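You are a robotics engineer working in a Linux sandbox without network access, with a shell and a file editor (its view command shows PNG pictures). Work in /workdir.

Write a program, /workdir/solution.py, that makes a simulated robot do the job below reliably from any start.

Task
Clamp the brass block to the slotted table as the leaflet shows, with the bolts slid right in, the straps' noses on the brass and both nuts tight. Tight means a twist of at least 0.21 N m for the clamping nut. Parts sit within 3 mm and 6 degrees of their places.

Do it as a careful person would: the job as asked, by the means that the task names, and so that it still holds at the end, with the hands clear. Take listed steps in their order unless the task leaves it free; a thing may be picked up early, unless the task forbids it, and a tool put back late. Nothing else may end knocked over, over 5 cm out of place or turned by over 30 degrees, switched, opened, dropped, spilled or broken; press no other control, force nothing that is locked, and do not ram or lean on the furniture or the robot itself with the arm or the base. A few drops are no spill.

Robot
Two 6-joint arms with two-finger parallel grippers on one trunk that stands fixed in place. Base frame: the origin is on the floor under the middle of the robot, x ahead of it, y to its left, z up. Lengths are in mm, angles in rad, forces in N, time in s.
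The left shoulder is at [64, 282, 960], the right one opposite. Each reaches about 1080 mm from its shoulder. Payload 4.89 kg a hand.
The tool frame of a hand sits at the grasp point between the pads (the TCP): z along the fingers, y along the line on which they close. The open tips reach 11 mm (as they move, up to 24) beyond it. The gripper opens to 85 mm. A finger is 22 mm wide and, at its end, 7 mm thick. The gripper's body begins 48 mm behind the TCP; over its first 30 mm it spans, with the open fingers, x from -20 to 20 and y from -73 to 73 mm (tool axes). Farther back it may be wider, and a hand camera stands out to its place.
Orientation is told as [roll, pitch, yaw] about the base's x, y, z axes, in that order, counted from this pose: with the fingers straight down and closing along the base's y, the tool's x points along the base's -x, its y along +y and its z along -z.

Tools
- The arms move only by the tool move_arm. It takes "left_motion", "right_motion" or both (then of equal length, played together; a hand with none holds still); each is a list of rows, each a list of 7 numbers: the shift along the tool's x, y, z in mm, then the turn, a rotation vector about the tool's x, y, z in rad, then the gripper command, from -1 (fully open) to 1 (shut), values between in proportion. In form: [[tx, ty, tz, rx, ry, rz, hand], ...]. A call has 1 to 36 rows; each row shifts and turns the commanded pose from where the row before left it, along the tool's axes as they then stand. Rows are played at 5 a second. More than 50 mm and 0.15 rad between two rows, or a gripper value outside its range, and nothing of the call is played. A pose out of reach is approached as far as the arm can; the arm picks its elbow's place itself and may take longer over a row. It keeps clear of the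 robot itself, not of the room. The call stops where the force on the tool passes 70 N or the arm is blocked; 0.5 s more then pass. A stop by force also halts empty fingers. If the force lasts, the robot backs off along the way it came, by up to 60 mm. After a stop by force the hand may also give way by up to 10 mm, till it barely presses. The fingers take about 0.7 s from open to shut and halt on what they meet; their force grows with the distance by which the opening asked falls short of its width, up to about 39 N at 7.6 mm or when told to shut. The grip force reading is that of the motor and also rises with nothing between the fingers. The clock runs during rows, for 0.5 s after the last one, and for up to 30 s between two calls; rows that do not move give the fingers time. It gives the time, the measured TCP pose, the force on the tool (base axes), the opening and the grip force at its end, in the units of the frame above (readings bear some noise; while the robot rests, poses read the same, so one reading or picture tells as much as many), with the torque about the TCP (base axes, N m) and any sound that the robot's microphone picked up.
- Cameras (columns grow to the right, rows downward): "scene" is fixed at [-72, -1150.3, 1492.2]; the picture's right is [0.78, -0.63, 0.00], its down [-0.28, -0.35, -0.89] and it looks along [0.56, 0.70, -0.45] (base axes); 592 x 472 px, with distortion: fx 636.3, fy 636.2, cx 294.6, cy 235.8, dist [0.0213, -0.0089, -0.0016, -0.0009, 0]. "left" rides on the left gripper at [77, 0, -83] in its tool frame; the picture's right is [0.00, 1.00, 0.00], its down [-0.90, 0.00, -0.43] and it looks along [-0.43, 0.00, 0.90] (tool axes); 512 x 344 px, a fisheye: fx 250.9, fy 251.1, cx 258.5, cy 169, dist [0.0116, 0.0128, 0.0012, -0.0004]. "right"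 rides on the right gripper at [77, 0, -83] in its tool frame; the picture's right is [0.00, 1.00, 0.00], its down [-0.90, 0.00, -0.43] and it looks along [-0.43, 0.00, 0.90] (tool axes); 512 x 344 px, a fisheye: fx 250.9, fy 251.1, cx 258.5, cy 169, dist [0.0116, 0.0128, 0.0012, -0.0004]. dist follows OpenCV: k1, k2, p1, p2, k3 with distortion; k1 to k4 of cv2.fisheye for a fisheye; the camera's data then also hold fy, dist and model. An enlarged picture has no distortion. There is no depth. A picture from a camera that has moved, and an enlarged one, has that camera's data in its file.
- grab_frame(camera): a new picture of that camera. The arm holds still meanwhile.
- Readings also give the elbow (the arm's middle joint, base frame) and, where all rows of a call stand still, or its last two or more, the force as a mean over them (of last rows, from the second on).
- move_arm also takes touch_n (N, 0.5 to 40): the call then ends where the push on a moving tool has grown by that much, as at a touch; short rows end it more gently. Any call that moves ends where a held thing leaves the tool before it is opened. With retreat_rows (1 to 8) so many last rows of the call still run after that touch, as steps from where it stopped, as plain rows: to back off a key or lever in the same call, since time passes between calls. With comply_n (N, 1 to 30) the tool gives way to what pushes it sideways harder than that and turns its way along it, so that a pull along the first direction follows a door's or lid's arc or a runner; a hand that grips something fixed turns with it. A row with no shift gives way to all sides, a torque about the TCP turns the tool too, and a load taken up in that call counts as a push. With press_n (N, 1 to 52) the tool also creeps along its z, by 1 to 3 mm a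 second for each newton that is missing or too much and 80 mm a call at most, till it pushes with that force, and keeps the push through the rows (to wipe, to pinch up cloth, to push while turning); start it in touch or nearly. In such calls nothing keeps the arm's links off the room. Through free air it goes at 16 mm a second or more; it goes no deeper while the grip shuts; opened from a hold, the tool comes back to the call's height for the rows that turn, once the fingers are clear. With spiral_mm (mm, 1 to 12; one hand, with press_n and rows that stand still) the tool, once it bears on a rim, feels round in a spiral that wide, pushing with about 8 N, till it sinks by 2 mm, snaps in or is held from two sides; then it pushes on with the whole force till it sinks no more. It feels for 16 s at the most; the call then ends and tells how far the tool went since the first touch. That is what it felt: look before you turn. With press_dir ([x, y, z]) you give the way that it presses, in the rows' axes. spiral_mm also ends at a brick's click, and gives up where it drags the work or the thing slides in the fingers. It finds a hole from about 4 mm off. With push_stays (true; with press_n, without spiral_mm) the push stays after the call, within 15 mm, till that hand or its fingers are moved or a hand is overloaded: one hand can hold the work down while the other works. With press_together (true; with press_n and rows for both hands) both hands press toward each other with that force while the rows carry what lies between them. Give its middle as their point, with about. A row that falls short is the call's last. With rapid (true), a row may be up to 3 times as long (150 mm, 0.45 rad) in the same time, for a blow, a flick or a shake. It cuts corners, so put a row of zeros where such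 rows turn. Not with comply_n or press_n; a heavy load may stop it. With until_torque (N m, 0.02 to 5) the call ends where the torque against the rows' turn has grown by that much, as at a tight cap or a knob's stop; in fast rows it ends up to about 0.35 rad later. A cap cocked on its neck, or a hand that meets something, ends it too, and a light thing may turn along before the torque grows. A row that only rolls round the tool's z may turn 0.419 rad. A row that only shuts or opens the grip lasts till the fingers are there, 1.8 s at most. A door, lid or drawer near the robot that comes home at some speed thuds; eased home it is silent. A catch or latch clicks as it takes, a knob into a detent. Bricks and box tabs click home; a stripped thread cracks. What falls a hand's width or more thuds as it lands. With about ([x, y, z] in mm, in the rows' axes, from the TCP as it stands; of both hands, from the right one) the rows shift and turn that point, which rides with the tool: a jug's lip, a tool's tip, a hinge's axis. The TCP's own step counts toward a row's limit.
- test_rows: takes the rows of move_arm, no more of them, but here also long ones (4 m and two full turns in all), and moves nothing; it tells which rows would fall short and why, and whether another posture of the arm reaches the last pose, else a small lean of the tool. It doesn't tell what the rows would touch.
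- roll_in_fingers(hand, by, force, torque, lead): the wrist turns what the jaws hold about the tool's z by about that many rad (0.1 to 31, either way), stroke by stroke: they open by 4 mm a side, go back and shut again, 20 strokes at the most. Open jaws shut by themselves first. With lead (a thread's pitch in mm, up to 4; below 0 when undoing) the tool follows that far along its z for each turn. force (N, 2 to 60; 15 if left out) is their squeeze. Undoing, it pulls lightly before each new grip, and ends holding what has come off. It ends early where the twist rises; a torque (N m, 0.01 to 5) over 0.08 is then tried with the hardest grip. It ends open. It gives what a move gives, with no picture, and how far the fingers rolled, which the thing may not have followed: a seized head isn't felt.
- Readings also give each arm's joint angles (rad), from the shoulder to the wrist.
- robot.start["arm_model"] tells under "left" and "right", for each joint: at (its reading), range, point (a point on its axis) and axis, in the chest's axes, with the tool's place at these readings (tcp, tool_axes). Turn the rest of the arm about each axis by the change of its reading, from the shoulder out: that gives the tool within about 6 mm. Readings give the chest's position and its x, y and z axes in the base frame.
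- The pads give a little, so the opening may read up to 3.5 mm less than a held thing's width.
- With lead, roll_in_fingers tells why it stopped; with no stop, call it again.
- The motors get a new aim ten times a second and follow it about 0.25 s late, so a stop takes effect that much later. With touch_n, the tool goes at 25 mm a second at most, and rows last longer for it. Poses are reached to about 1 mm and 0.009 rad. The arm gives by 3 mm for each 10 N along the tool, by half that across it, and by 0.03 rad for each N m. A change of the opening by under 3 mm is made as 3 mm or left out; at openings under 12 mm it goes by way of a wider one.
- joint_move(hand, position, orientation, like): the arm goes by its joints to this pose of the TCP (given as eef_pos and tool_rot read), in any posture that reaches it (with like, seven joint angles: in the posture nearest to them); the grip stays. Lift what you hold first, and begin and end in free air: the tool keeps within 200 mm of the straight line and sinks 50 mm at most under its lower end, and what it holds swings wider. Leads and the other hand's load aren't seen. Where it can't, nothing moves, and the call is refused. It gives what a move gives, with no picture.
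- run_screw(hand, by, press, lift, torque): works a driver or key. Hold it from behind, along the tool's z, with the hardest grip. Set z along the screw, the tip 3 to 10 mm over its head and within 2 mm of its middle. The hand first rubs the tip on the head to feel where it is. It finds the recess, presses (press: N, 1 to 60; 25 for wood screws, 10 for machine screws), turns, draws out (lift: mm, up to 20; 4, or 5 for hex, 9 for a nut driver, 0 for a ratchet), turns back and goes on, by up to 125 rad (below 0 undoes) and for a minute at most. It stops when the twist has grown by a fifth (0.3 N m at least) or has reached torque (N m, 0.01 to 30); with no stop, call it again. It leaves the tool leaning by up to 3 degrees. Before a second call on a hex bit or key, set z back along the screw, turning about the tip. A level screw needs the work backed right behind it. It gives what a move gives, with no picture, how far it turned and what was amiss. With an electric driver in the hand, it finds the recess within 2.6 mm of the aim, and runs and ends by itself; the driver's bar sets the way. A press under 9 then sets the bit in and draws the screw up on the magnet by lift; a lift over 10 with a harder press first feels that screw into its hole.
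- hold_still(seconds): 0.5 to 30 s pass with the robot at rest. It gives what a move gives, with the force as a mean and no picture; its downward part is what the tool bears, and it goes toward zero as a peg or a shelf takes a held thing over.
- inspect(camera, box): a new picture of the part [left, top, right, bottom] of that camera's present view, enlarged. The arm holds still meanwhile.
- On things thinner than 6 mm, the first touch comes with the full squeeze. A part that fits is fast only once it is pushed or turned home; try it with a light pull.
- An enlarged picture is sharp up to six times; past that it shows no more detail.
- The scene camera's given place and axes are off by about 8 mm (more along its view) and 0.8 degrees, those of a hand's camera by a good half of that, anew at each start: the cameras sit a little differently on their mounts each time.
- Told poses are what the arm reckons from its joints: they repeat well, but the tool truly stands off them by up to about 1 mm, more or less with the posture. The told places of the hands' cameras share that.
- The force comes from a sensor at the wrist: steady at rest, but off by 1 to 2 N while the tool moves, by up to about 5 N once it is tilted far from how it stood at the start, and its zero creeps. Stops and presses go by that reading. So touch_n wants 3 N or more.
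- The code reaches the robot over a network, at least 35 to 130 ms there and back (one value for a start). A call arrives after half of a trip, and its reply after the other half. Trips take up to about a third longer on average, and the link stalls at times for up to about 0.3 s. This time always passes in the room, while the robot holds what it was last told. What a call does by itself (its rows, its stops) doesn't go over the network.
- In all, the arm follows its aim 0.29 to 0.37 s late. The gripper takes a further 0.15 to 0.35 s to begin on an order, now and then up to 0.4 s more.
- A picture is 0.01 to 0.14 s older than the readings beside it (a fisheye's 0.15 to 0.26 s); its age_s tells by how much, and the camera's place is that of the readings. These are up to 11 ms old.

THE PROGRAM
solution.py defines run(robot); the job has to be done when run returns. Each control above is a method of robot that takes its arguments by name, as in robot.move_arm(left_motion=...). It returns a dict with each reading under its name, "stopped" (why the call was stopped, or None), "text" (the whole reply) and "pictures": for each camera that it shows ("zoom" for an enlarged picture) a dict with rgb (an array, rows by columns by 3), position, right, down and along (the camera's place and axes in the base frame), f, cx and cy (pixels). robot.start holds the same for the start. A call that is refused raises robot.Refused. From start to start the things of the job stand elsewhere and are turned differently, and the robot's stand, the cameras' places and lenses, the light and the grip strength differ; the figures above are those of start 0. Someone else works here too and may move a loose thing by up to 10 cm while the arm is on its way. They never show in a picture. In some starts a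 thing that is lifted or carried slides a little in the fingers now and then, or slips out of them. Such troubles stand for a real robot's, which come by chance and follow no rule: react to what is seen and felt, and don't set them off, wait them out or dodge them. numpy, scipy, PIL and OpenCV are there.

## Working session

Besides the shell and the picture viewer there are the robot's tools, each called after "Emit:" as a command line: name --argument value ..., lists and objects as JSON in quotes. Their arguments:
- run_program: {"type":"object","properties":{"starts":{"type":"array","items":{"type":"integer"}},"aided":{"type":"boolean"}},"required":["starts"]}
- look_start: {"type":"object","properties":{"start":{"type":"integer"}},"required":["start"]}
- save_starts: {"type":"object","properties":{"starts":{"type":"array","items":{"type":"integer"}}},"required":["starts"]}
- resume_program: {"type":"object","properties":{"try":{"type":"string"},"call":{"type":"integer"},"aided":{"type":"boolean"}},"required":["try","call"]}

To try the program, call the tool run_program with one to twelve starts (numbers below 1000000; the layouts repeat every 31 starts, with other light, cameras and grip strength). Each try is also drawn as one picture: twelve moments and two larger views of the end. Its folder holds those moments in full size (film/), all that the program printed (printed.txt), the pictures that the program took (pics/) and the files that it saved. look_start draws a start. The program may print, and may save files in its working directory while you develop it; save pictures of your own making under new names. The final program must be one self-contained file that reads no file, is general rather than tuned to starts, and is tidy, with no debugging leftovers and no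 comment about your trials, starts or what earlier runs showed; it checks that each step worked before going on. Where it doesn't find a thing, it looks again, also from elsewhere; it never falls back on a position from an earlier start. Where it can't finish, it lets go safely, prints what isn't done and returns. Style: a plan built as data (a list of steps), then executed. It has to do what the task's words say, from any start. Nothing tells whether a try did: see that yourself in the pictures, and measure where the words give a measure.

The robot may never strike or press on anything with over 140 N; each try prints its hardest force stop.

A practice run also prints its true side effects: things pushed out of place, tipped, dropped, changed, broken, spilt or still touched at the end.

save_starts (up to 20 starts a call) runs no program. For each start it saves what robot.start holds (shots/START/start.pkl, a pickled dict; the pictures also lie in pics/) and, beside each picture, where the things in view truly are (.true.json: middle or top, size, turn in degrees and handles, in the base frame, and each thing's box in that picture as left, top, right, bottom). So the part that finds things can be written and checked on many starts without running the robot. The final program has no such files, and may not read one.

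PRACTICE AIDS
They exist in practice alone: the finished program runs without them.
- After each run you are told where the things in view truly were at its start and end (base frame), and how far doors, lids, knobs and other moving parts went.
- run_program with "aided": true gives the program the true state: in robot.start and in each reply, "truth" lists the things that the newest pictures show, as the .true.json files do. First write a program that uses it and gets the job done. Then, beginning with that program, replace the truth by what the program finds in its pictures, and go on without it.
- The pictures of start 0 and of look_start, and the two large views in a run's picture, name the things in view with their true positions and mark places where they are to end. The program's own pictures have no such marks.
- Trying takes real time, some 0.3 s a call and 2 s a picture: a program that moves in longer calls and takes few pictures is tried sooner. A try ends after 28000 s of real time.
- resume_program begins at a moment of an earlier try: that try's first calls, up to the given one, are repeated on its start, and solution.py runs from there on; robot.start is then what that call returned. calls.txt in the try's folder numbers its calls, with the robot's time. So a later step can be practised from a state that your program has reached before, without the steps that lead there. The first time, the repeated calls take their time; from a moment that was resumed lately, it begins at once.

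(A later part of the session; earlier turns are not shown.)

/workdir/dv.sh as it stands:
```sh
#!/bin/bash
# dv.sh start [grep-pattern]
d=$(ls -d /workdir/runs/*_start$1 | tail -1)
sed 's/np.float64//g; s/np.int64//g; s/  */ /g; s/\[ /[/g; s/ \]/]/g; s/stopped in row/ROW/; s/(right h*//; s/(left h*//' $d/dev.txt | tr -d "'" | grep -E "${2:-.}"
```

Emit:
run_program --starts '[40,36,46]' --aided true

```text
start 40: the program ran to its end; ended at 1560 s after 758 calls; force stops 0; side effects: none; picture: runs/031_start40/film.png
truly, at the start (base frame, mm): slotted table middle [855.0, -317.0, 797.0], turned -84.0 degrees; nest plate middle [858.0, 138.0, 796.0], turned 85.0 degrees; brass block middle [771.0, 196.0, 795.0], turned -66.0 degrees; slot bolt middle [834.0, -40.0, 818.0], turned -88.0 degrees; heel block middle [894.0, -38.0, 805.0], turned -88.0 degrees; strap clamp middle [796.0, 47.0, 794.0], turned 92.0 degrees; slot bolt middle [837.0, -106.0, 818.0], turned -88.0 degrees; heel block middle [902.0, -137.0, 803.0], turned 17.0 degrees; strap clamp middle [867.0, 41.0, 794.0], turned -88.0 degrees; clamping nut middle [791.0, -15.0, 795.0], turned 2.0 degrees; clamping nut middle [791.0, -146.0, 795.0], turned -57.0 degrees; clamp set board middle [832.0, 22.0, 787.0], turned -88.0 degrees
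truly, at the end (base frame, mm): slotted table middle [855.0, -317.0, 797.0], turned -84.0 degrees; nest plate middle [855.0, -317.0, 813.0], turned -84.0 degrees; brass block middle [854.0, -318.0, 824.0], turned 96.0 degrees; slot bolt middle [860.0, -367.0, 823.0], turned -84.0 degrees; heel block middle [863.0, -398.0, 817.0], turned 96.0 degrees; strap clamp middle [860.0, -371.0, 836.0], turned -83.0 degrees; slot bolt middle [850.0, -267.0, 823.0], turned 96.0 degrees; heel block middle [846.0, -235.0, 817.0], turned -84.0 degrees; strap clamp middle [850.0, -263.0, 836.0], turned 97.0 degrees; clamping nut middle [860.0, -367.0, 854.0], turned 77.0 degrees; clamping nut middle [850.0, -267.0, 854.0], turned 9.0 degrees; tailstock handwheel middle [826.0, 612.0, 883.0], turned to -0.0 degrees (shut 0.0, open 360.0); feed handwheel middle [762.0, 629.0, 815.0], turned to 0.0 degrees (shut 0.0, open 360.0); large screwdriver middle [844.0, 492.0, 792.0], turned -112.0 degrees
truly, parts that move: tailstock handwheel turns from 0 (shut) to 360 (open) degrees: -0 at the start, -0 to -0 on the way, -0 at the end; feed handwheel turns from 0 (shut) to 360 (open) degrees: 0 at the start, 0 to 0 on the way, 0 at the end; digital scale tare button slides from 0 (shut) to 2 (open) mm: -0 at the start, -0 to -0 on the way, -0 at the end; drill switch turns from 0 (shut) to 24 (open) degrees: 0 at the start, 0 to 0 on the way, 0 at the end; drill lever turns from 0 (shut) to 72 (open) degrees: -0 at the start, -0 to -0 on the way, -0 at the end; table clamp screw turns from 0 (shut) to 360 (open) degrees: 0 at the start, 0 to 0 on the way, 0 at the end
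Trying again to slide the first bolt in: dev drop.
Trying again to slide the second bolt in: dev drop.
Trying again to screw the first nut tight: dev drop.
Trying again to screw the second nut tight: dev drop.
The brass block is clamped.

start 36: the program ran to its end; ended at 3438 s after 1613 calls; force stops 0; side effects: fx nut0 on the floor; picture: runs/031_start36/film.png
truly, at the start (base frame, mm): slotted table middle [775.0, -332.0, 797.0], turned -91.0 degrees; nest plate middle [871.0, 128.0, 796.0], turned -127.0 degrees; brass block middle [694.0, 93.0, 795.0], turned -175.0 degrees; slot bolt middle [787.0, -66.0, 818.0], turned -146.0 degrees; heel block middle [910.0, -8.0, 795.0], turned 109.0 degrees; strap clamp middle [757.0, 11.0, 794.0], turned 90.0 degrees; slot bolt middle [770.0, -174.0, 818.0], turned 89.0 degrees; heel block middle [899.0, -171.0, 796.0], turned 132.0 degrees; strap clamp middle [827.0, 2.0, 794.0], turned -90.0 degrees; clamping nut middle [711.0, -66.0, 795.0], turned 15.0 degrees; clamping nut middle [707.0, -164.0, 795.0], turned -80.0 degrees; clamp set board middle [792.0, -15.0, 787.0], turned -90.0 degrees; large screwdriver middle [794.0, 442.0, 792.0], turned -112.0 degrees; t-handle key middle [845.0, 384.0, 784.0], turned -35.0 degrees; sheet offcut middle [946.0, 305.0, 781.0], turned -90.0 degrees; wooden mallet middle [890.0, 346.0, 811.0], turned -90.0 degrees
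truly, at the end (base frame, mm): slotted table middle [775.0, -332.0, 797.0], turned -91.0 degrees; nest plate middle [775.0, -332.0, 813.0], turned 89.0 degrees; brass block middle [775.0, -332.0, 824.0], turned 89.0 degrees; slot bolt middle [773.0, -382.0, 824.0], turned 89.0 degrees; heel block middle [777.0, -250.0, 817.0], turned 89.0 degrees; strap clamp middle [773.0, -387.0, 836.0], turned -90.0 degrees; slot bolt middle [776.0, -282.0, 823.0], turned 89.0 degrees; heel block middle [773.0, -413.0, 817.0], turned -91.0 degrees; strap clamp middle [776.0, -278.0, 836.0], turned 91.0 degrees; clamping nut middle [-37.0, -785.0, 6.0], turned -138.0 degrees; clamping nut middle [776.0, -282.0, 854.0], turned -41.0 degrees; tailstock handwheel middle [776.0, 562.0, 883.0], turned to -0.0 degrees (shut 0.0, open 360.0); feed handwheel middle [712.0, 579.0, 815.0], turned to 0.0 degrees (shut 0.0, open 360.0); large screwdriver middle [794.0, 442.0, 792.0], turned -112.0 degrees; small screwdriver middle [789.0, 506.0, 786.0], turned -128.0 degrees; cross slide handwheel middle [634.0, 703.0, 827.0], turned to -0.0 degrees (shut 0.0, open 360.0)
truly, parts that move: tailstock handwheel turns from 0 (shut) to 360 (open) degrees: -0 at the start, -0 to -0 on the way, -0 at the end; feed handwheel turns from 0 (shut) to 360 (open) degrees: 0 at the start, 0 to 0 on the way, 0 at the end; cross slide handwheel turns from 0 (shut) to 360 (open) degrees: -0 at the start, -0 to -0 on the way, -0 at the end; drill lever turns from 0 (shut) to 72 (open) degrees: -0 at the start, -0 to -0 on the way, -0 at the end; digital scale tare button slides from 0 (shut) to 2 (open) mm: -0 at the start, -0 to -0 on the way, -0 at the end; drill switch turns from 0 (shut) to 24 (open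) degrees: 0 at the start, 0 to 0 on the way, 0 at the end; table clamp screw turns from 0 (shut) to 360 (open) degrees: 0 at the start, 0 to 0 on the way, 0 at the end
Trying again to slide the second bolt in: dev drop.
Trying again to set the nest plate on the pins: dev drop.
Trying again to stand the first heel block at its marks: dev drop.
Trying again to stand the first heel block at its marks: the left arm was stopped on its way (stopped in row 5 (left hand): the held thing left the tool; the commanded pose is now the measured one).
Trying again to lay the first strap on: dev drop.
Trying again to lay the second strap on: dev drop.
Trying again to screw the first nut tight: dev drop.
Trying again to screw the second nut tight: dev drop.
Trying again to screw the second nut tight: no clamping nut is to be seen.
Trying again to screw the second nut tight: no clamping nut is to be seen.
Trying again to screw the second nut tight: no clamping nut is to be seen.
Trying again to screw the second nut tight: no clamping nut is to be seen.
Trying again to screw the second nut tight: no clamping nut is to be seen.
Trying again to screw the second nut tight: no clamping nut is to be seen.
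Trying again to screw the second nut tight: no clamping nut is to be seen.
Trying again to screw the second nut tight: no clamping nut is to be seen.
Trying again to screw the second nut tight: no clamping nut is to be seen.
Trying again to screw the second nut tight: no clamping nut is to be seen.
Trying again to screw the second nut tight: no clamping nut is to be seen.
Trying again to screw the second nut tight: no clamping nut is to be seen.
Trying again to screw the second nut tight: no clamping nut is to be seen.
Giving up: no attempt to screw the second nut tight has worked.
Not done: screw the second nut tight.

start 46: the program ran to its end; ended at 5171 s after 2189 calls; force stops 0; side effects: fx nut1 on the floor; picture: runs/031_start46/film.png
truly, at the start (base frame, mm): slotted table middle [832.0, -154.0, 797.0], turned -108.0 degrees; nest plate middle [884.0, 294.0, 796.0], turned -88.0 degrees; brass block middle [760.0, 348.0, 795.0], turned -120.0 degrees; slot bolt middle [843.0, 113.0, 818.0], turned -88.0 degrees; heel block middle [957.0, 123.0, 790.0], turned 143.0 degrees; strap clamp middle [804.0, 200.0, 794.0], turned 92.0 degrees; slot bolt middle [845.0, 47.0, 818.0], turned -88.0 degrees; heel block middle [905.0, 49.0, 805.0], turned -88.0 degrees; strap clamp middle [875.0, 194.0, 794.0], turned -88.0 degrees; clamping nut middle [783.0, 111.0, 795.0], turned -88.0 degrees; clamping nut middle [749.0, 15.0, 793.0], turned -33.0 degrees; large screwdriver middle [844.0, 642.0, 792.0], turned -112.0 degrees; clamp set board middle [840.0, 175.0, 787.0], turned -88.0 degrees; t-handle key middle [895.0, 584.0, 784.0], turned -35.0 degrees
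truly, at the end (base frame, mm): slotted table middle [832.0, -154.0, 797.0], turned -108.0 degrees; nest plate middle [832.0, -154.0, 813.0], turned 72.0 degrees; brass block middle [832.0, -154.0, 824.0], turned -108.0 degrees; slot bolt middle [816.0, -201.0, 824.0], turned -108.0 degrees; heel block middle [807.0, -232.0, 817.0], turned 72.0 degrees; strap clamp middle [815.0, -206.0, 836.0], turned -107.0 degrees; slot bolt middle [848.0, -106.0, 824.0], turned -108.0 degrees; heel block middle [858.0, -76.0, 817.0], turned 70.0 degrees; strap clamp middle [850.0, -102.0, 836.0], turned 73.0 degrees; clamping nut middle [848.0, -106.0, 854.0], turned -106.0 degrees; clamping nut middle [618.0, -130.0, 6.0], turned 86.0 degrees; leaflet middle [850.0, -525.0, 913.0], turned -90.0 degrees
truly, parts that move: digital scale tare button slides from 0 (shut) to 2 (open) mm: -0 at the start, -0 to -0 on the way, -0 at the end; drill switch turns from 0 (shut) to 24 (open) degrees: 0 at the start, 0 to 0 on the way, 0 at the end; drill lever turns from 0 (shut) to 72 (open) degrees: -0 at the start, -0 to -0 on the way, -0 at the end; table clamp screw turns from 0 (shut) to 360 (open) degrees: 0 at the start, 0 to 0 on the way, 0 at the end; drill quill slides from 0 (shut) to 36 (open) mm: -0 at the start, -0 to -0 on the way, -0 at the end
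Trying again to slide the first bolt in: dev drop.
Trying again to slide the first bolt in: the right arm was stopped on its way (stopped in row 7 (right hand): the held thing left the tool; the commanded pose is now the measured one).
Trying again to slide the first bolt in: the left arm was stopped on its way (stopped in row 8 (left hand): the held thing left the tool; the commanded pose is now the measured one).
Trying again to set the nest plate on the pins: dev drop.
Trying again to lay the first strap on: dev drop.
Trying again to lay the second strap on: dev drop.
Trying again to screw the first nut tight: dev drop.
Trying again to screw the first nut tight: dev drop.
Trying again to screw the second nut tight: no clamping nut is to be seen.
Trying again to screw the second nut tight: no clamping nut is to be seen.
Trying again to screw the second nut tight: no clamping nut is to be seen.
Trying again to screw the second nut tight: no clamping nut is to be seen.
Trying again to screw the second nut tight: no clamping nut is to be seen.
Trying again to screw the second nut tight: no clamping nut is to be seen.
Trying again to screw the second nut tight: no clamping nut is to be seen.
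Trying again to screw the second nut tight: no clamping nut is to be seen.
Trying again to screw the second nut tight: no clamping nut is to be seen.
Trying again to screw the second nut tight: no clamping nut is to be seen.
Trying again to screw the second nut tight: no clamping nut is to be seen.
Trying again to screw the second nut tight: no clamping nut is to be seen.
Trying again to screw the second nut tight: no clamping nut is to be seen.
Trying again to screw the second nut tight: no clamping nut is to be seen.
Giving up: no attempt to screw the second nut tight has worked.
Not done: screw the second nut tight.
```

```bash
cd /workdir; for d in runs/0{1[4-9],2[0-9],3[0-9]}*; do [ -f $d/dev.txt ] && grep -q "left the tool" $d/dev.txt && { echo "--- $d"; grep -B6 -A12 "TROUBLE.*left the tool" $d/dev.txt | grep -E "^(==|!!|  from_|  any|   #|  study|  resting)" | sed 's/np.float64//g; s/np.int64//g; s/  */ /g; s/\[ /[/g; s/ \]/]/g; s/stopped in row/ROW/;s/(right h*//; s/(left h*//' | tr -d "'" | grep -E "ROW|^==|study|resting|from_" | grep -v TROUBLE | cut -c1-130 | head -12; }; done 2>/dev/null | head -90
```

```text
--- runs/014_start2
 #520 r 22 ROW 15 miss [0. 0. 0.] [0 0 0] z 901.5 F [-0.4 -0.7 -0.5] gap 0.0
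== screw the second nut tight call 520 t 900.3
== screw the second nut tight call 565 t 991.2
== screw the second nut tight call 610 t 1083.0
--- runs/025_start10
 #199 r 22 ROW 13 miss [0. 0. 0.] [0 0 0] z 897.4 F [0.2 0.8 -0.8] gap 0.0
== stand the first heel block at its marks call 217 t 444.3
--- runs/025_start15
 #346 r 25 ROW 7 miss [0. 0. 0.] [0 0 0] z 862.9 F [-1.1 -0.6 1.1] gap 0.0
== stand the second heel block at its marks call 365 t 767.0
 #599 r 13 ROW 6 miss [0. 0. 0.] [0 0 0] z 883.0 F [-0.1 -0.1 -0.1] gap 0.0
--- runs/025_start5
 #719 r 24 ROW 8 miss [0. 0. 0.] [0 0 0] z 852.3 F [0.4 2.3 1.2] gap 0.0
 #1444 r 24 ROW 8 miss [0. 0. 0.] [0 0 0] z 849.8 F [0. 2.1 1.2] gap 0.0
--- runs/030_start10
 #378 r 6 ROW 4 miss [0. 0. 0.] [0 0 0] z 928.7 F [0.6 1.4 -2.2] gap 0.0
--- runs/031_start36
 #550 l 36 ROW 5  miss [0. 0. 0.] [0 0 0] z 858.3 F [0. -0.7 1.] gap 0.0
== stand the first heel block at its marks call 570 t 1168.7
--- runs/031_start46
 #191 r 35 ROW 7 miss [0. 0. 0.] [0 0 0] z 883.9 F [-0.3 -3.7 0.3] gap 0.0
== slide the first bolt in call 192 t 432.2
 resting v47 0.70/0.62 at [755.28 -97.45 791.17] moved [-0.03 -0.02 -0.] [0.14 0.02 -0.]
 study slot v47 [0.7, 0.69] 2s OK [765. -125. 787.1] [-0. 0.99 -0.14] true [0. 0. 1.]
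 resting v51 0.71/0.64 at [755.03 -97.55 791.14] moved [-0.01 -0.01 -0.] [0.09 -0.05 -0.01]
 study slot v51 [0.72, 0.72] 2s OK [764.8 -125.1 787.1] [-0. 0.99 -0.14] true [0. 0. 1.]
 from_rest (18.2, left, stage, [773. -25. 791.] up -0.1, slant 120, 7, 14)
 #236 l 16 ROW 8  miss [0. 0. 0.] [0 0 0] z 891.2 F [0.1 0.5 -1.1] gap 0.0
== slide the first bolt in call 236 t 547.0
 resting v59 0.74/0.65 at [742.96 -71.9 791.83] moved [-0. -0. 0.] [0. -0.01 -0.]
 study slot v59 [0.78, 0.74] 2s OK [715.3 -63.6 785.9] [0. 0.98 -0.2] true [1. 1. 0.]
 resting v63 0.73/0.64 at [743.16 -71.71 791.21] moved [0. 0. 0.] [0. -0.01 0.01]
```

```bash
cd /workdir && ./dv.sh 46 '^(==|!!| from_| any| study)' | cut -c1-130 | head -34; for s in 36 40 46; do ./dv.sh $s '^(!! DEVDROP clamp| study clamp.*OK|cpu)' | cut -c1-110; done
```

```text
== slide the first bolt in call 63 t 110.9
 study slot v18 [0.83] 1s OK [844.9 46.5 818.] [-0. 0. 1.] true [0. 0. 0.]
 from_rest (0.7, right, final, [847. -107. 794.] up 1.0, slant 8, 7, 21)
!! DEVDROP slot bolt [857. -1. 909.]
!! TROUBLE dev drop call 86
== slide the first bolt in call 86 t 183.8
 study slot v24 [0.78, 0.84] 2s OK [874.9 53.3 796.2] [0.99 -0. -0.14] true [0. 1. 1.]
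 study slot v28 [0.79, 0.86] 2s OK [875.1 53.3 796.2] [0.99 -0. -0.13] true [-0. 1. 1.]
 from_rest None
 from_rest None
 anyhow (4.4, right, stage, False, slant 118, 24, 33)
== slide the first bolt in call 135 t 283.0
 study slot v33 [0.77, 0.73] 2s OK [763.7 -33. 787.2] [0.99 0.01 -0.14] true [0. -0. 1.]
 from_rest (14.8, left, stage, [773. -25. 791.] up -0.1, slant 120, 7, 21)
== slide the first bolt in call 168 t 367.4
 study slot v39 [0.73, 0.76] 2s OK [757.8 -50.2 787.1] [0.99 0. -0.15] true [0. 0. 1.]
 from_rest (9.2, right, stage, [752. -96. 779.] up 1.0, slant 45, 7, 21)
!! TROUBLE the right arm was stopped on its way (ROW 7 and): the held thing left the tool; the commanded pose is now the measured 
== slide the first bolt in call 192 t 432.2
 study slot v47 [0.7, 0.69] 2s OK [765. -125. 787.1] [-0. 0.99 -0.14] true [0. 0. 1.]
 study slot v51 [0.72, 0.72] 2s OK [764.8 -125.1 787.1] [-0. 0.99 -0.14] true [0. 0. 1.]
 from_rest (18.2, left, stage, [773. -25. 791.] up -0.1, slant 120, 7, 14)
!! TROUBLE the left arm was stopped on its way (ROW 8 and): the held thing left the tool; the commanded pose is now the measured o
== slide the first bolt in call 236 t 547.0
 study slot v59 [0.78, 0.74] 2s OK [715.3 -63.6 785.9] [0. 0.98 -0.2] true [1. 1. 0.]
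 study slot v63 [0.73, 0.74] 2s OK [715.5 -63.4 785.2] [0. 0.98 -0.2] true [1. 0. 1.]
 from_rest None
 from_rest (15.4, right, stage, [775. -113. 791.] up -0.1, slant 120, 7, 21)
== slide the first bolt in call 289 t 677.5
 study slot v69 [0.74, 0.64] 2s OK [750.2 -97.1 787.1] [-0.01 0.99 -0.16] true [1. 0. 1.]
 from_rest (9.8, right, stage, [752. -96. 779.] up 1.0, slant 45, 7, 21)
== slide the first bolt in call 319 t 748.2
 study slot v75 [0.68] 1s OK [752.1 -95.9 809.] [-0. 0. 1.] true [1. -0. 1.]
 from_rest (0.5, right, final, [847. -107. 794.] up 1.0, slant 8, 7, 21)
 study clamp v214 [0.74] 1s OK [706.5 -163.8 793.9] [-0. 0. 1.] true [0. -0. 1.]
!! DEVDROP clamping nut [748. -236. 883.]
 study clamp v234 [0.76] 1s OK [752.4 -227.3 810.9] [0. 0. 1.] true [1. 0. 1.]
 study clamp v236 [0.75] 1s OK [752.3 -227.3 810.9] [0. 0. 1.] true [1. 0. 1.]
 study clamp v243 [0.72] 1s OK [775.5 -282.1 853.2] [-0. -0. 1.] true [1. 0. 1.]
 study clamp v245 [0.73] 1s OK [710.2 -66.3 793.9] [0. 0. 1.] true [1. 0. 1.]
!! DEVDROP clamping nut [767. -355. 919.]
cpu 557.134331 MB 836
 study clamp v118 [0.77] 1s OK [790.9 -145.4 796.5] [-0. -0. 1.] true [0. -1. -1.]
!! DEVDROP clamping nut [797. -159. 861.]
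 study clamp v130 [0.78] 1s OK [868. -166.3 787.5] [0. -0. 1.] true [0. -1. -1.]
 study clamp v132 [0.79] 1s OK [868. -166.3 787.5] [0. -0. 1.] true [-0. -1. -1.]
 study clamp v139 [0.75] 1s OK [850.4 -266.1 854.9] [0. 0. 1.] true [-0. -1. -1.]
 study clamp v141 [0.74] 1s OK [790.1 -14.7 796.5] [0. 0. 1.] true [1. -0. -1.]
!! DEVDROP clamping nut [821. -171. 863.]
 study clamp v153 [0.78] 1s OK [838.3 -161.3 789.1] [0.19 -0.15 0.97] true [1. -1. -1.]
 study clamp v155 [0.81] 1s OK [838.3 -161.3 789.2] [0.12 -0.21 0.97] true [1. -1. -1.]
 study clamp v162 [0.78] 1s OK [860.3 -365.9 855.] [0. 0. 1.] true [-0. -1. -1.]
cpu 134.393732 MB 402
 study clamp v207 [0.72, 0.73] 2s OK [748.2 14.6 791.6] [0.71 0.14 0.69] true [1. 0. 0.]
!! DEVDROP clamping nut [774. -15. 869.]
 study clamp v311 [0.77] 1s OK [780.8 110.2 795.] [0. 0. 1.] true [0. -0. 0.]
!! DEVDROP clamping nut [832. -57. 902.]
 study clamp v331 [0.77] 1s OK [830.7 -47.1 812.] [0. -0. 1.] true [0. 0. 0.]
 study clamp v340 [0.75] 1s OK [830.8 -47.2 812.] [0. 0. 1.] true [0. 0. 0.]
 study clamp v356 [0.79] 1s OK [830.6 -47.3 812.] [-0. 0. 1.] true [0. 0. 0.]
 study clamp v376 [0.79] 1s OK [830.9 -47.1 812.] [0. -0. 1.] true [0. 0. 0.]
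 study clamp v403 [0.79] 1s OK [830.8 -47.3 812.] [0. -0. 1.] true [0. 0. 0.]
 study clamp v422 [0.75] 1s OK [830.7 -47.2 812.] [0. -0. 1.] true [0. 0. 0.]
 study clamp v432 [0.77] 1s OK [830.8 -47.2 812.] [0. -0. 1.] true [0. 0. 0.]
 study clamp v439 [0.79] 1s OK [847.5 -106.3 854.1] [-0. -0. 1.] true [1. 0. -0.]
cpu 963.540271 MB 1109
```

```bash
cd /workdir; ls; wc -l src/*
```

```text
__pycache__
base.py
build.sh
dv.sh
ed.py
geomfit.py
gf2.py
mont.py
off.py
pics
runs
shots
solution.py
src
start0
t1.py
t10.py
t11.py
t12.py
t13.py
t14.py
t15.py
t2.py
t3.py
t4.py
t5.py
t6.py
t7.py
t8.py
t9.py
tl.py
tmp
tru.py
vw.py
   208 src/00_head.py
   130 src/10_shapes.py
   222 src/20_vision.py
   254 src/25_finding.py
   248 src/30_arm.py
   322 src/40_scene.py
   163 src/50_planning.py
   465 src/60_job.py
    28 src/97_drop.txt
   111 src/98_dev.py
     4 src/99_a.py
    27 src/99_n.py
    12 src/99_r.py
    22 src/99_s2.py
    15 src/99_survey.py
    28 src/99_t.py
  2259 total
```

```bash
cd /workdir; sed -n 1,420p src/60_job.py
```

```text
# ------------------------------------------------------------------ handling the parts

TOUCH, PITCH, THREAD, STRAP_LEAD = 4.0, 1.25, 7.2, 0.02
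SNUG, TIGHT, WELL_TIGHT, HARDEST = 0.12, 0.225, 0.245, 0.33
SEATED, SHIFT_ALLOWED, TURN_ALLOWED = 1.8, 2.5, 0.09
HEAD_PLAY, GIVE = 0.08, np.array([0.15, 0.15, 0.3])
ATTEMPTS, SEARCHES = 14, 2


class Hold:
    """A part in a hand; grip is its pose in the tool frame."""

    def __init__(self, arm, part, grip, width):
        self.arm, self.part, self.grip, self.width = arm, part, grip, width

    @property
    def T(self):
        return self.arm.tool @ self.grip

    @property
    def load(self):
        return apply(self.grip, self.part.kind.shape.points[::3])

    def tool_for(self, T):
        return T @ inv(self.grip)

    def check(self):
        if not self.width - 5 < self.arm.gap < self.width + 3:
            raise Trouble(f"the {self.part.kind.name} is not in the fingers")

    def measure(self, screens):
        """Sees how the part sits in the fingers, also where it has slid in them."""
        self.check()
        kind, tool = self.part.kind, self.arm.tool
        view = self.arm.picture(apply(self.T, kind.shape.middle), kind.shape.radius + 8)
        rolling = 0.15 if kind is BOLT else 0.01
        firm = refine(kind.shape, self.T, [view], (3, 2, 1.2, 0.8, 0.6),
                      (self.T, tool[:3, :3], (1.5, 0.6, 0.15, 0.005, 0.02, rolling)), screens)
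        seeds = [tool @ pose(spin(Y * turn), (x, 0, 20 + z)) @ pose(p=(0, 0, -20)) @ self.grip
                 for x, z, turn in itertools.product((-4, 0, 4), (0, 5), (-0.25, 0, 0.25))]
        slid = max((refine(kind.shape, T, [view], (4, 2.5, 1.5, 0.8, 0.6),
                           (T, tool[:3, :3], (10, 0.6, 10, 0.005, 0.4, rolling)), screens) for T in seeds),
                   key=lambda fit: fit.merit)
        fit = slid if slid.score > firm.score + 0.07 else firm
        if fit.score < 0.35:
            raise Trouble(f"the {kind.name} can't be made out in the fingers")
        self.grip = inv(tool) @ fit.T


class Wrench:
    """A hand that turns a nut stroke by stroke, about the line on which its bolt belongs."""

    def __init__(self, scene, hold, seat):
        self.hold, self.arm = hold, hold.arm
        self.upright, self.line = aligned(self.arm.aim, Z, -Z)[:3, :3], seat[:2, 3]
        self.height, self.lowest = self.arm.aim[2, 3], hold.tool_for(seat)[2, 3]
        self.angle, self.idle, self.unloaded = 0.0, 0.0, self.arm.force
        angles = np.arange(-30, 31) * 0.1
        tools = np.array([self.station(a, self.lowest) for a in angles])
        room = self.arm.body_room(scene.terrain(hold.part), tools, hold.width + 8)
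        blocked = angles[~self.arm.reaches(tools) | (room < 0)]
        back, forth = max([-3.0, *(blocked[blocked < 0] + 0.1)]), min([3.0, *(blocked[blocked > 0] - 0.1)])
        self.first = max(back, min(forth - 3.0, 0.0))
        self.last = min(forth, self.first + 3.0)
        if self.last - self.first < 0.6:
            raise Trouble("there is no room to turn the clamping nut")

    def station(self, turned, height):
        """The tool's pose on the bolt's line, turned clockwise by that much."""
        return pose(self.upright @ spin(Z * turned), np.r_[self.line, height])

    def swing(self, to, rate, pitch=0.0, still=0, **options):
        start, by = self.arm.aim, to - self.angle
        angles = np.linspace(0, by, int(abs(by) / rate) + 2)
        sinks = np.minimum(pitch * angles / (2 * np.pi), max(self.height - self.lowest, 0))
        path = [start @ pose(spin(Z * a), sink * Z) for a, sink in zip(angles, sinks)]
        stopped = self.arm.play(path + path[-1:] * still, **options)
        turned = rotvec(start[:3, :3].T @ self.arm.aim[:3, :3])[2]
        self.angle, self.height = self.angle + turned, self.height - sinks[np.abs(angles - turned).argmin()]
        return stopped

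    def regrip(self, at):
        arm = self.arm
        arm.set_fingers(self.hold.width + 8)
        self.swing(at, 0.4)
        arm.steer(self.station(at, self.height))
        self.angle, self.idle, self.unloaded = at, arm.twist, arm.force
        arm.set_fingers(SHUT)
        self.hold.check()

    def turn(self, by, **options):
        """Turns briskly by that much in all; says whether it was stopped."""
        start, span = self.first if by > 0 else self.last, self.last - self.first
        while abs(by) > 0.3:
            self.regrip(start)
            stroke = np.clip(by, -span, span)
            by -= stroke
            if self.swing(start + stroke, 0.3, PITCH, **options):
                return True
        return False

    def snug_up(self):
        """Runs the nut down. That drags the bolt's head askew in the slot, so the nut is backed off till the head
        lies against the other wall and turned on till it is square; a pull holds it so while the nut comes down."""
        arm = self.arm
        if not self.turn(60.0, until_torque=SNUG):
            raise Trouble("the clamping nut does not come down")
        self.turn(-1.8, still=2)
        self.regrip(self.first + 0.6)
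        for _ in range(2):
            arm.follow([shifted(arm.aim, (arm.force - self.unloaded) * GIVE)], still=3)
        self.swing(self.first, 0.15, PITCH, still=2)
        self.swing(self.first + HEAD_PLAY, 0.05, PITCH, still=2)
        arm.follow([shifted(arm.aim, 6 * Z)], still=2)
        self.swing(self.last, 0.3, PITCH, until_torque=SNUG + 0.03)

    def borne(self):
        """The highest twist that the nut bears at rest, as the jaws go over one flat of its rim."""
        self.regrip(self.first)
        twists = [0.0]
        while len(twists) < 15 and max(twists) < WELL_TIGHT and self.angle < self.last:
            self.swing(self.angle + 0.045, 0.1, still=2)
            twists.append(self.arm.twist - self.idle)
        return max(twists)

    def tighten(self):
        """Brisk strokes keep the time short in which the nut can drag its strap round."""
        borne = 0.0
        for needed in (WELL_TIGHT, WELL_TIGHT - 0.01, TIGHT, TIGHT):
            if borne < SNUG:
                self.snug_up()
            self.turn(3.0, until_torque=HARDEST)
            borne = self.borne()
            if borne >= needed:
                return
        raise Trouble("the clamping nut does not come tight")


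class Job:
    """Carries out the steps of the plan."""

    def __init__(self, robot):
        self.scene, self.hold, self.amiss, self.fruitless = Scene(robot), None, [], Counter()

    def part_of(self, name):
        return next((part for part in self.scene.parts if part.seat == name), None)

    def bolt_under(self, step):
        return next((part for part in self.scene.parts if part.kind is BOLT and part.seat in step.on), None)

    def seat(self, step, like=None):
        """Where the step's part is to be, turned most like the given pose; one that goes on a bolt follows that."""
        T, bolt = self.scene.table @ step.seat, self.bolt_under(step)
        if bolt:
            T = T @ pose(spin(Z * STRAP_LEAD))
            T[:2, 3] = apply(bolt.T, (0, 0, BOLT_LENGTH))[:2]
        if like is None:
            return T
        return min(alike_poses(step.kind, T), key=lambda other: np.linalg.norm(offset(other, like)[3:]))

    def in_place(self, step, T):
        seat = self.scene.table @ step.seat
        miss = T[:3, 3] - seat[:3, 3]
        turn = angle(T[:3, 2], Z) if step.drive else turn_between(step.kind, T, seat)
        return np.linalg.norm(miss) < SHIFT_ALLOWED and abs(miss[2]) < 1.5 and turn < TURN_ALLOWED

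    def caught(self, step, T):
        """Whether a part at T is in the slot or on the thread already, from where it is only driven on."""
        seat, way = self.seat(step), self.scene.table[:3, :3] @ step.entry
        miss = T[:3, 3] - seat[:3, 3]
        aside = miss - way * np.clip(miss @ way / max(way @ way, 1e-6), 0, 1)
        return bool(step.drive) and turn_between(step.kind, T, seat) < 0.2 and np.linalg.norm(aside) < 3

    def carry_out(self, plan):
        """Works at the first step that isn't done, till all are seen to be done."""
        attempts = Counter()
        while True:
            step = next((step for step in plan if not self.part_of(step.name)), None)
            if step is None:
                self.review(plan)
                if all(self.part_of(step.name) for step in plan):
                    return
                continue
            attempts[step.name] += 1
            if attempts[step.name] > ATTEMPTS:
                raise Trouble(f"no attempt to {step.name} has worked")
            try:
                self.advance(step)
            except Trouble as trouble:
                print(f"Trying again to {step.name}: {trouble}.")
                had_part = self.hold is not None
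                self.recover(step)
                if had_part:
                    self.review(plan)

    def advance(self, step):
        """Moves a part of the step's kind once: into its seat, or to where it can be taken better."""
        for part in self.candidates(step):
            if not self.scene.study(part):
                raise Trouble(f"the {step.kind.name} is not where it was")
            if step.kind is not NUT and self.in_place(step, part.T):
                part.seat = step.name
                return
            move = self.choose(step, part)
            if move:
                break
        else:
            raise Trouble(f"no {step.kind.name} can be gripped where it lies")
        caught = self.caught(step, part.T)
        self.pick(part, move)
        if not caught and move.end is None:
            self.set_aside()
        elif caught or self.deliver(step, move):
            if step.drive:
                step.drive(self, step, self.seat(step, self.hold.T))
            self.let_go()
            self.examine(step, part, move.arm)

    def candidates(self, step):
        """The loose parts of the step's kind, the nearest to the seat first."""
        scene = self.scene
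        if scene.lost(step.kind) and self.fruitless[step.name] < SEARCHES and not scene.find_again(step.kind):
            self.fruitless[step.name] += 1
        loose = [part for part in scene.parts if part.kind is step.kind and part.seat is None and part.T is not None]
        if not loose:
            raise Trouble(f"no {step.kind.name} is to be seen")
        return sorted(loose, key=lambda part: np.linalg.norm(part.middle - self.seat(step)[:3, 3]))

    def choose(self, step, part):
        """The part's next move; low clutter is left to the touch of the fingers if need be."""
        planners = [Planner(self.scene, part, step, self.seat(step), clutter) for clutter in (True, False)]
        moves = (way(planner) for way in (Planner.from_rest, Planner.anyhow) for planner in planners)
        return next(filter(None, moves), None)

    def pick(self, part, move):
        scene, arm, kind = self.scene, move.arm, part.kind
        arm.opening = move.opening
        hover = arm.nearest(backed(part.T @ move.grasp, HOVER))
        scene.travel(arm, hover)
        view = arm.picture(part.middle, kind.shape.radius + 12)
        fit = refine(kind.shape, part.T, [view], (3, 2, 1.2, 0.8), standing(part.T, hover[:3, :3]), scene.screens(part))
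        if fit.score < 0.35 or np.linalg.norm(offset(part.T, fit.T)[:3]) > 3.5:
            raise Trouble(f"the {kind.name} is no longer where it was")
        tool = fit.T @ move.grasp
        arm.steer(arm.nearest(backed(tool, CLEAR + 10 * (kind is BOLT)), 6))
        if arm.follow([backed(tool, 15), tool], step=4, still=2, touch_n=TOUCH + 1):
            if arm.distance(tool) > 3.5:
                arm.withdraw()
                scene.look_around(SEARCHING[0])
                raise Trouble(f"the fingers met something beside the {kind.name}")
            arm.follow([backed(arm.aim, 2.5)], still=1)
        arm.set_fingers(SHUT)
        grip = inv(move.grasp)
        grip[:3, 3] += (inv(arm.tool) @ tool)[:3, 3] * (1, 0, 1)
        self.hold, part.T = Hold(arm, part, grip, move.width), None
        if move.end is not None or arm.gap < 2.5:
            self.hold.check()

    def deliver(self, step, move):
        """Puts the held part into its fit (True), or sets it down to be taken afresh (False)."""
        scene, hold = self.scene, self.hold
        for feeling in ({}, {"spiral_mm": 2.5}, {"spiral_mm": 4.0}):
            move = self.bring(step, move)
            if not move.final:
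                if self.lower(move.end, 4.0, 6.0) > 3.5:
                    scene.avoid(move.end[:3, 3])
                    raise Trouble(f"something is in the way of setting the {step.kind.name} down")
                self.let_go()
                return False
            self.sight(step)
            entry = shifted(self.seat(step, move.end), scene.table[:3, :3] @ step.entry)
            if self.lower(entry, step.rise, 4.0) > SEATED:
                hold.arm.press(8.0, **feeling)
                hold.check()
            if hold.T[2, 3] - entry[2, 3] < SEATED:
                return True
            hold.arm.follow([shifted(hold.arm.aim, (step.rise + 5) * Z)], step=6)
        raise Trouble(f"the {step.kind.name} does not go in")

    def bring(self, step, move):
        """Takes the held part over its place and sees how it sits in the fingers; plans anew if it has slid."""
        scene, hold = self.scene, self.hold
        for _ in range(3):
            entry = shifted(move.end, scene.table[:3, :3] @ step.entry + step.rise * Z) if move.final else move.end
            scene.travel(hold.arm, hold.arm.nearest(hold.tool_for(shifted(entry, HOVER * Z))), hold.part, hold.load)
            expected = hold.tool_for(move.end)
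            hold.measure(scene.screens())
            change = offset(expected, hold.tool_for(move.end))
            if np.linalg.norm(change[:3]) < 2.5 and np.linalg.norm(change[3:]) < 0.06:
                return move
            planned, move = move, Planner(scene, hold.part, step, self.seat(step)).from_hand(
                hold.arm, inv(hold.grip), hold.width)
            if move is None:
                break
            if np.allclose(move.end, planned.end, atol=0.5):
                return move
        raise Trouble(f"the {step.kind.name} has slid too far in the fingers")

    def sight(self, step):
        """Measures the table, and the bolt if the part goes on one, as the hand now stands."""
        scene, hold = self.scene, self.hold
        held = [(step.kind.shape, hold.T)]
        view = hold.arm.picture(apply(scene.table, step.seat[:3, 3] + step.entry), 105)
        fit = refine(TABLE, scene.table, [view], (3, 2, 1.2, 0.8), standing(scene.table), scene.screens()[1:] + held)
        if fit.score < SURE:
            raise Trouble("the slotted table is not where it was")
        scene.move_table(fit.T)
        bolt = self.bolt_under(step)
        if bolt and view.sees(apply(bolt.T, circle(6, BOLT_LENGTH, sides=6)), held).all():
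            view = hold.arm.picture(apply(bolt.T, (0, 0, 48)), 30)
            seeds = [shifted(bolt.T, along * scene.table[:3, 0]) for along in (0, -3, 3)]
            fit = max((refine(BOLT.shape, T, [view], (3, 2, 1.2, 0.8),
                              (T, scene.table[:3, :3], (2, 1, 0.02, 1e-3, 1e-3, 1e-3)), scene.screens(bolt) + held)
                       for T in seeds), key=lambda fit: fit.score)
            bolt.T = fit.T if fit.score > SURE else bolt.T

    def lower(self, T, rise, past):
        """Lowers the held part towards T till it touches; gives how far over T it then is."""
        hold = self.hold
        hold.arm.steer(hold.tool_for(shifted(T, (rise + 3) * Z)))
        hold.check()
        hold.arm.follow([shifted(hold.arm.aim, -(rise + 3 + past) * Z)], step=2, touch_n=TOUCH)
        hold.check()
        return hold.T[2, 3] - T[2, 3]

    def let_go(self):
        hold, arm = self.hold, self.hold.arm
        hold.part.T, hold.part.traces, self.hold = hold.T, [hold.T], None
        arm.set_fingers(max(hold.width, arm.gap) + RELEASE_PLAY)
        arm.withdraw()

    def slide_home(self, step, seat):
        """Slides the bolt from the pocket along the slot up to the end."""
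        hold, arm = self.hold, self.hold.arm
        way = -unit(self.scene.table[:3, :3] @ step.entry)
        for _ in range(4):
            left = (seat[:3, 3] - hold.T[:3, 3]) @ way
            arm.follow([shifted(arm.aim, (left + 2.5) * way)], step=3, touch_n=TOUCH + 2)
            hold.check()
            if (seat[:3, 3] - hold.T[:3, 3]) @ way < 1.2:
                return
            arm.follow([shifted(arm.aim, -2 * way)], still=1)
            arm.press(3.0)
        raise Trouble("the slot bolt does not slide in")

    def screw_home(self, step, seat):
        """Runs the nut down the bolt and tightens it."""
        Wrench(self.scene, self.hold, self.scene.table @ step.seat).tighten()

    def examine(self, step, part, arm):
        """Takes the part as seated if it is seen in its place: at a glance, or else from two sides."""
        scene, kind, seat = self.scene, part.kind, self.seat(step, part.T)
        view = arm.picture(part.middle, kind.shape.radius + 12)
        fit = refine(kind.shape, seat, [view], (3, 2, 1.2, 0.8), standing(seat), scene.screens(part))
        if fit.score > 0.55 and self.in_place(step, fit.T):
            part.T = fit.T
        elif not scene.study(part) or not self.in_place(step, part.T):
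            raise Trouble(f"the {kind.name} does not sit right")
        part.seat = step.name

    def review(self, plan):
        """Looks over the seated parts; one that has left its seat counts as loose, unless another lies on it."""
        scene, seated = self.scene, [step for step in plan if self.part_of(step.name)]
        if not seated:
            return
        views = scene.look_along(scene.table, (-65, 65))
        for view in views:
            fit = refine(TABLE, scene.table, [view], (4, 2.5, 1.5, 0.8), standing(scene.table), scene.screens()[1:])
            if fit.score > SURE:
                view.T = scene.table @ inv(fit.T) @ view.T
        self.amiss = []
        for step in seated:
            part = self.part_of(step.name)
            above = [other for other in seated if step.name in other.on]
            if step.kind is BOLT and above:
                continue
            fit = refine(step.kind.shape, part.T, views, (3, 2, 1.2, 0.8), standing(part.T), scene.screens(part))
            if fit.score > 0.4 and self.in_place(step, fit.T):
                part.T = fit.T
            elif above:
                self.amiss.append(step.name)
            else:
                part.seat = None

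    def recover(self, step):
        """Frees the hand and draws it back; what it still holds is put down."""
        hold = self.hold
        if hold and hold.arm.gap < 2.5:
            hold.part.traces, self.hold = hold.part.traces + [hold.T], None
        elif hold and self.caught(step, hold.T):
            self.let_go()
        elif hold:
            self.set_aside()
        for arm in self.scene.arms:
            if arm.tool[2, 3] < self.scene.bench + 110:
                arm.withdraw()

    def set_aside(self):
        """Puts the held part down on a free place by touch, however it lies in the fingers."""
        scene, hold, arm = self.scene, self.hold, self.hold.arm
        arm.follow([arm.nearest(shifted(arm.aim, max(scene.bench + 120 - arm.aim[2, 3], 0) * Z))], step=8)
        terrain, tip = scene.terrain(hold.part), fingertip(arm.gap)
        turns = [spin(Z * yaw) @ arm.aim[:3, :3] for yaw in sorted(np.arange(-5, 7) * np.pi / 6, key=abs)]
        tools = np.array([backed(pose(R, place + 10 * Z), tip)
                          for place in scene.free_places(terrain, hold.part.kind) for R in turns]).reshape(-1, 4, 4)
        costs = rated(arm, terrain, tools, np.full(len(tools), arm.gap), np.full(len(tools), arm.gap + RELEASE_PLAY))
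        if not np.isfinite(costs).any():
            raise Trouble(f"there is no place to put the {hold.part.kind.name} down")
        tool = tools[np.isfinite(costs).argmax()]
        scene.travel(arm, arm.nearest(shifted(tool, 70 * Z)), hold.part, hold.load)
        arm.follow([shifted(tool, 45 * Z), shifted(tool, -10 * Z)], step=2, touch_n=TOUCH)
        self.let_go()

    def finish(self):
        """Leaves the hands open and clear."""
        if self.hold:
            self.hold.arm.follow([shifted(self.hold.arm.aim, -150 * Z)], step=3, touch_n=TOUCH)
            self.let_go()
        for arm in self.scene.arms:
            self.scene.park(arm)
```

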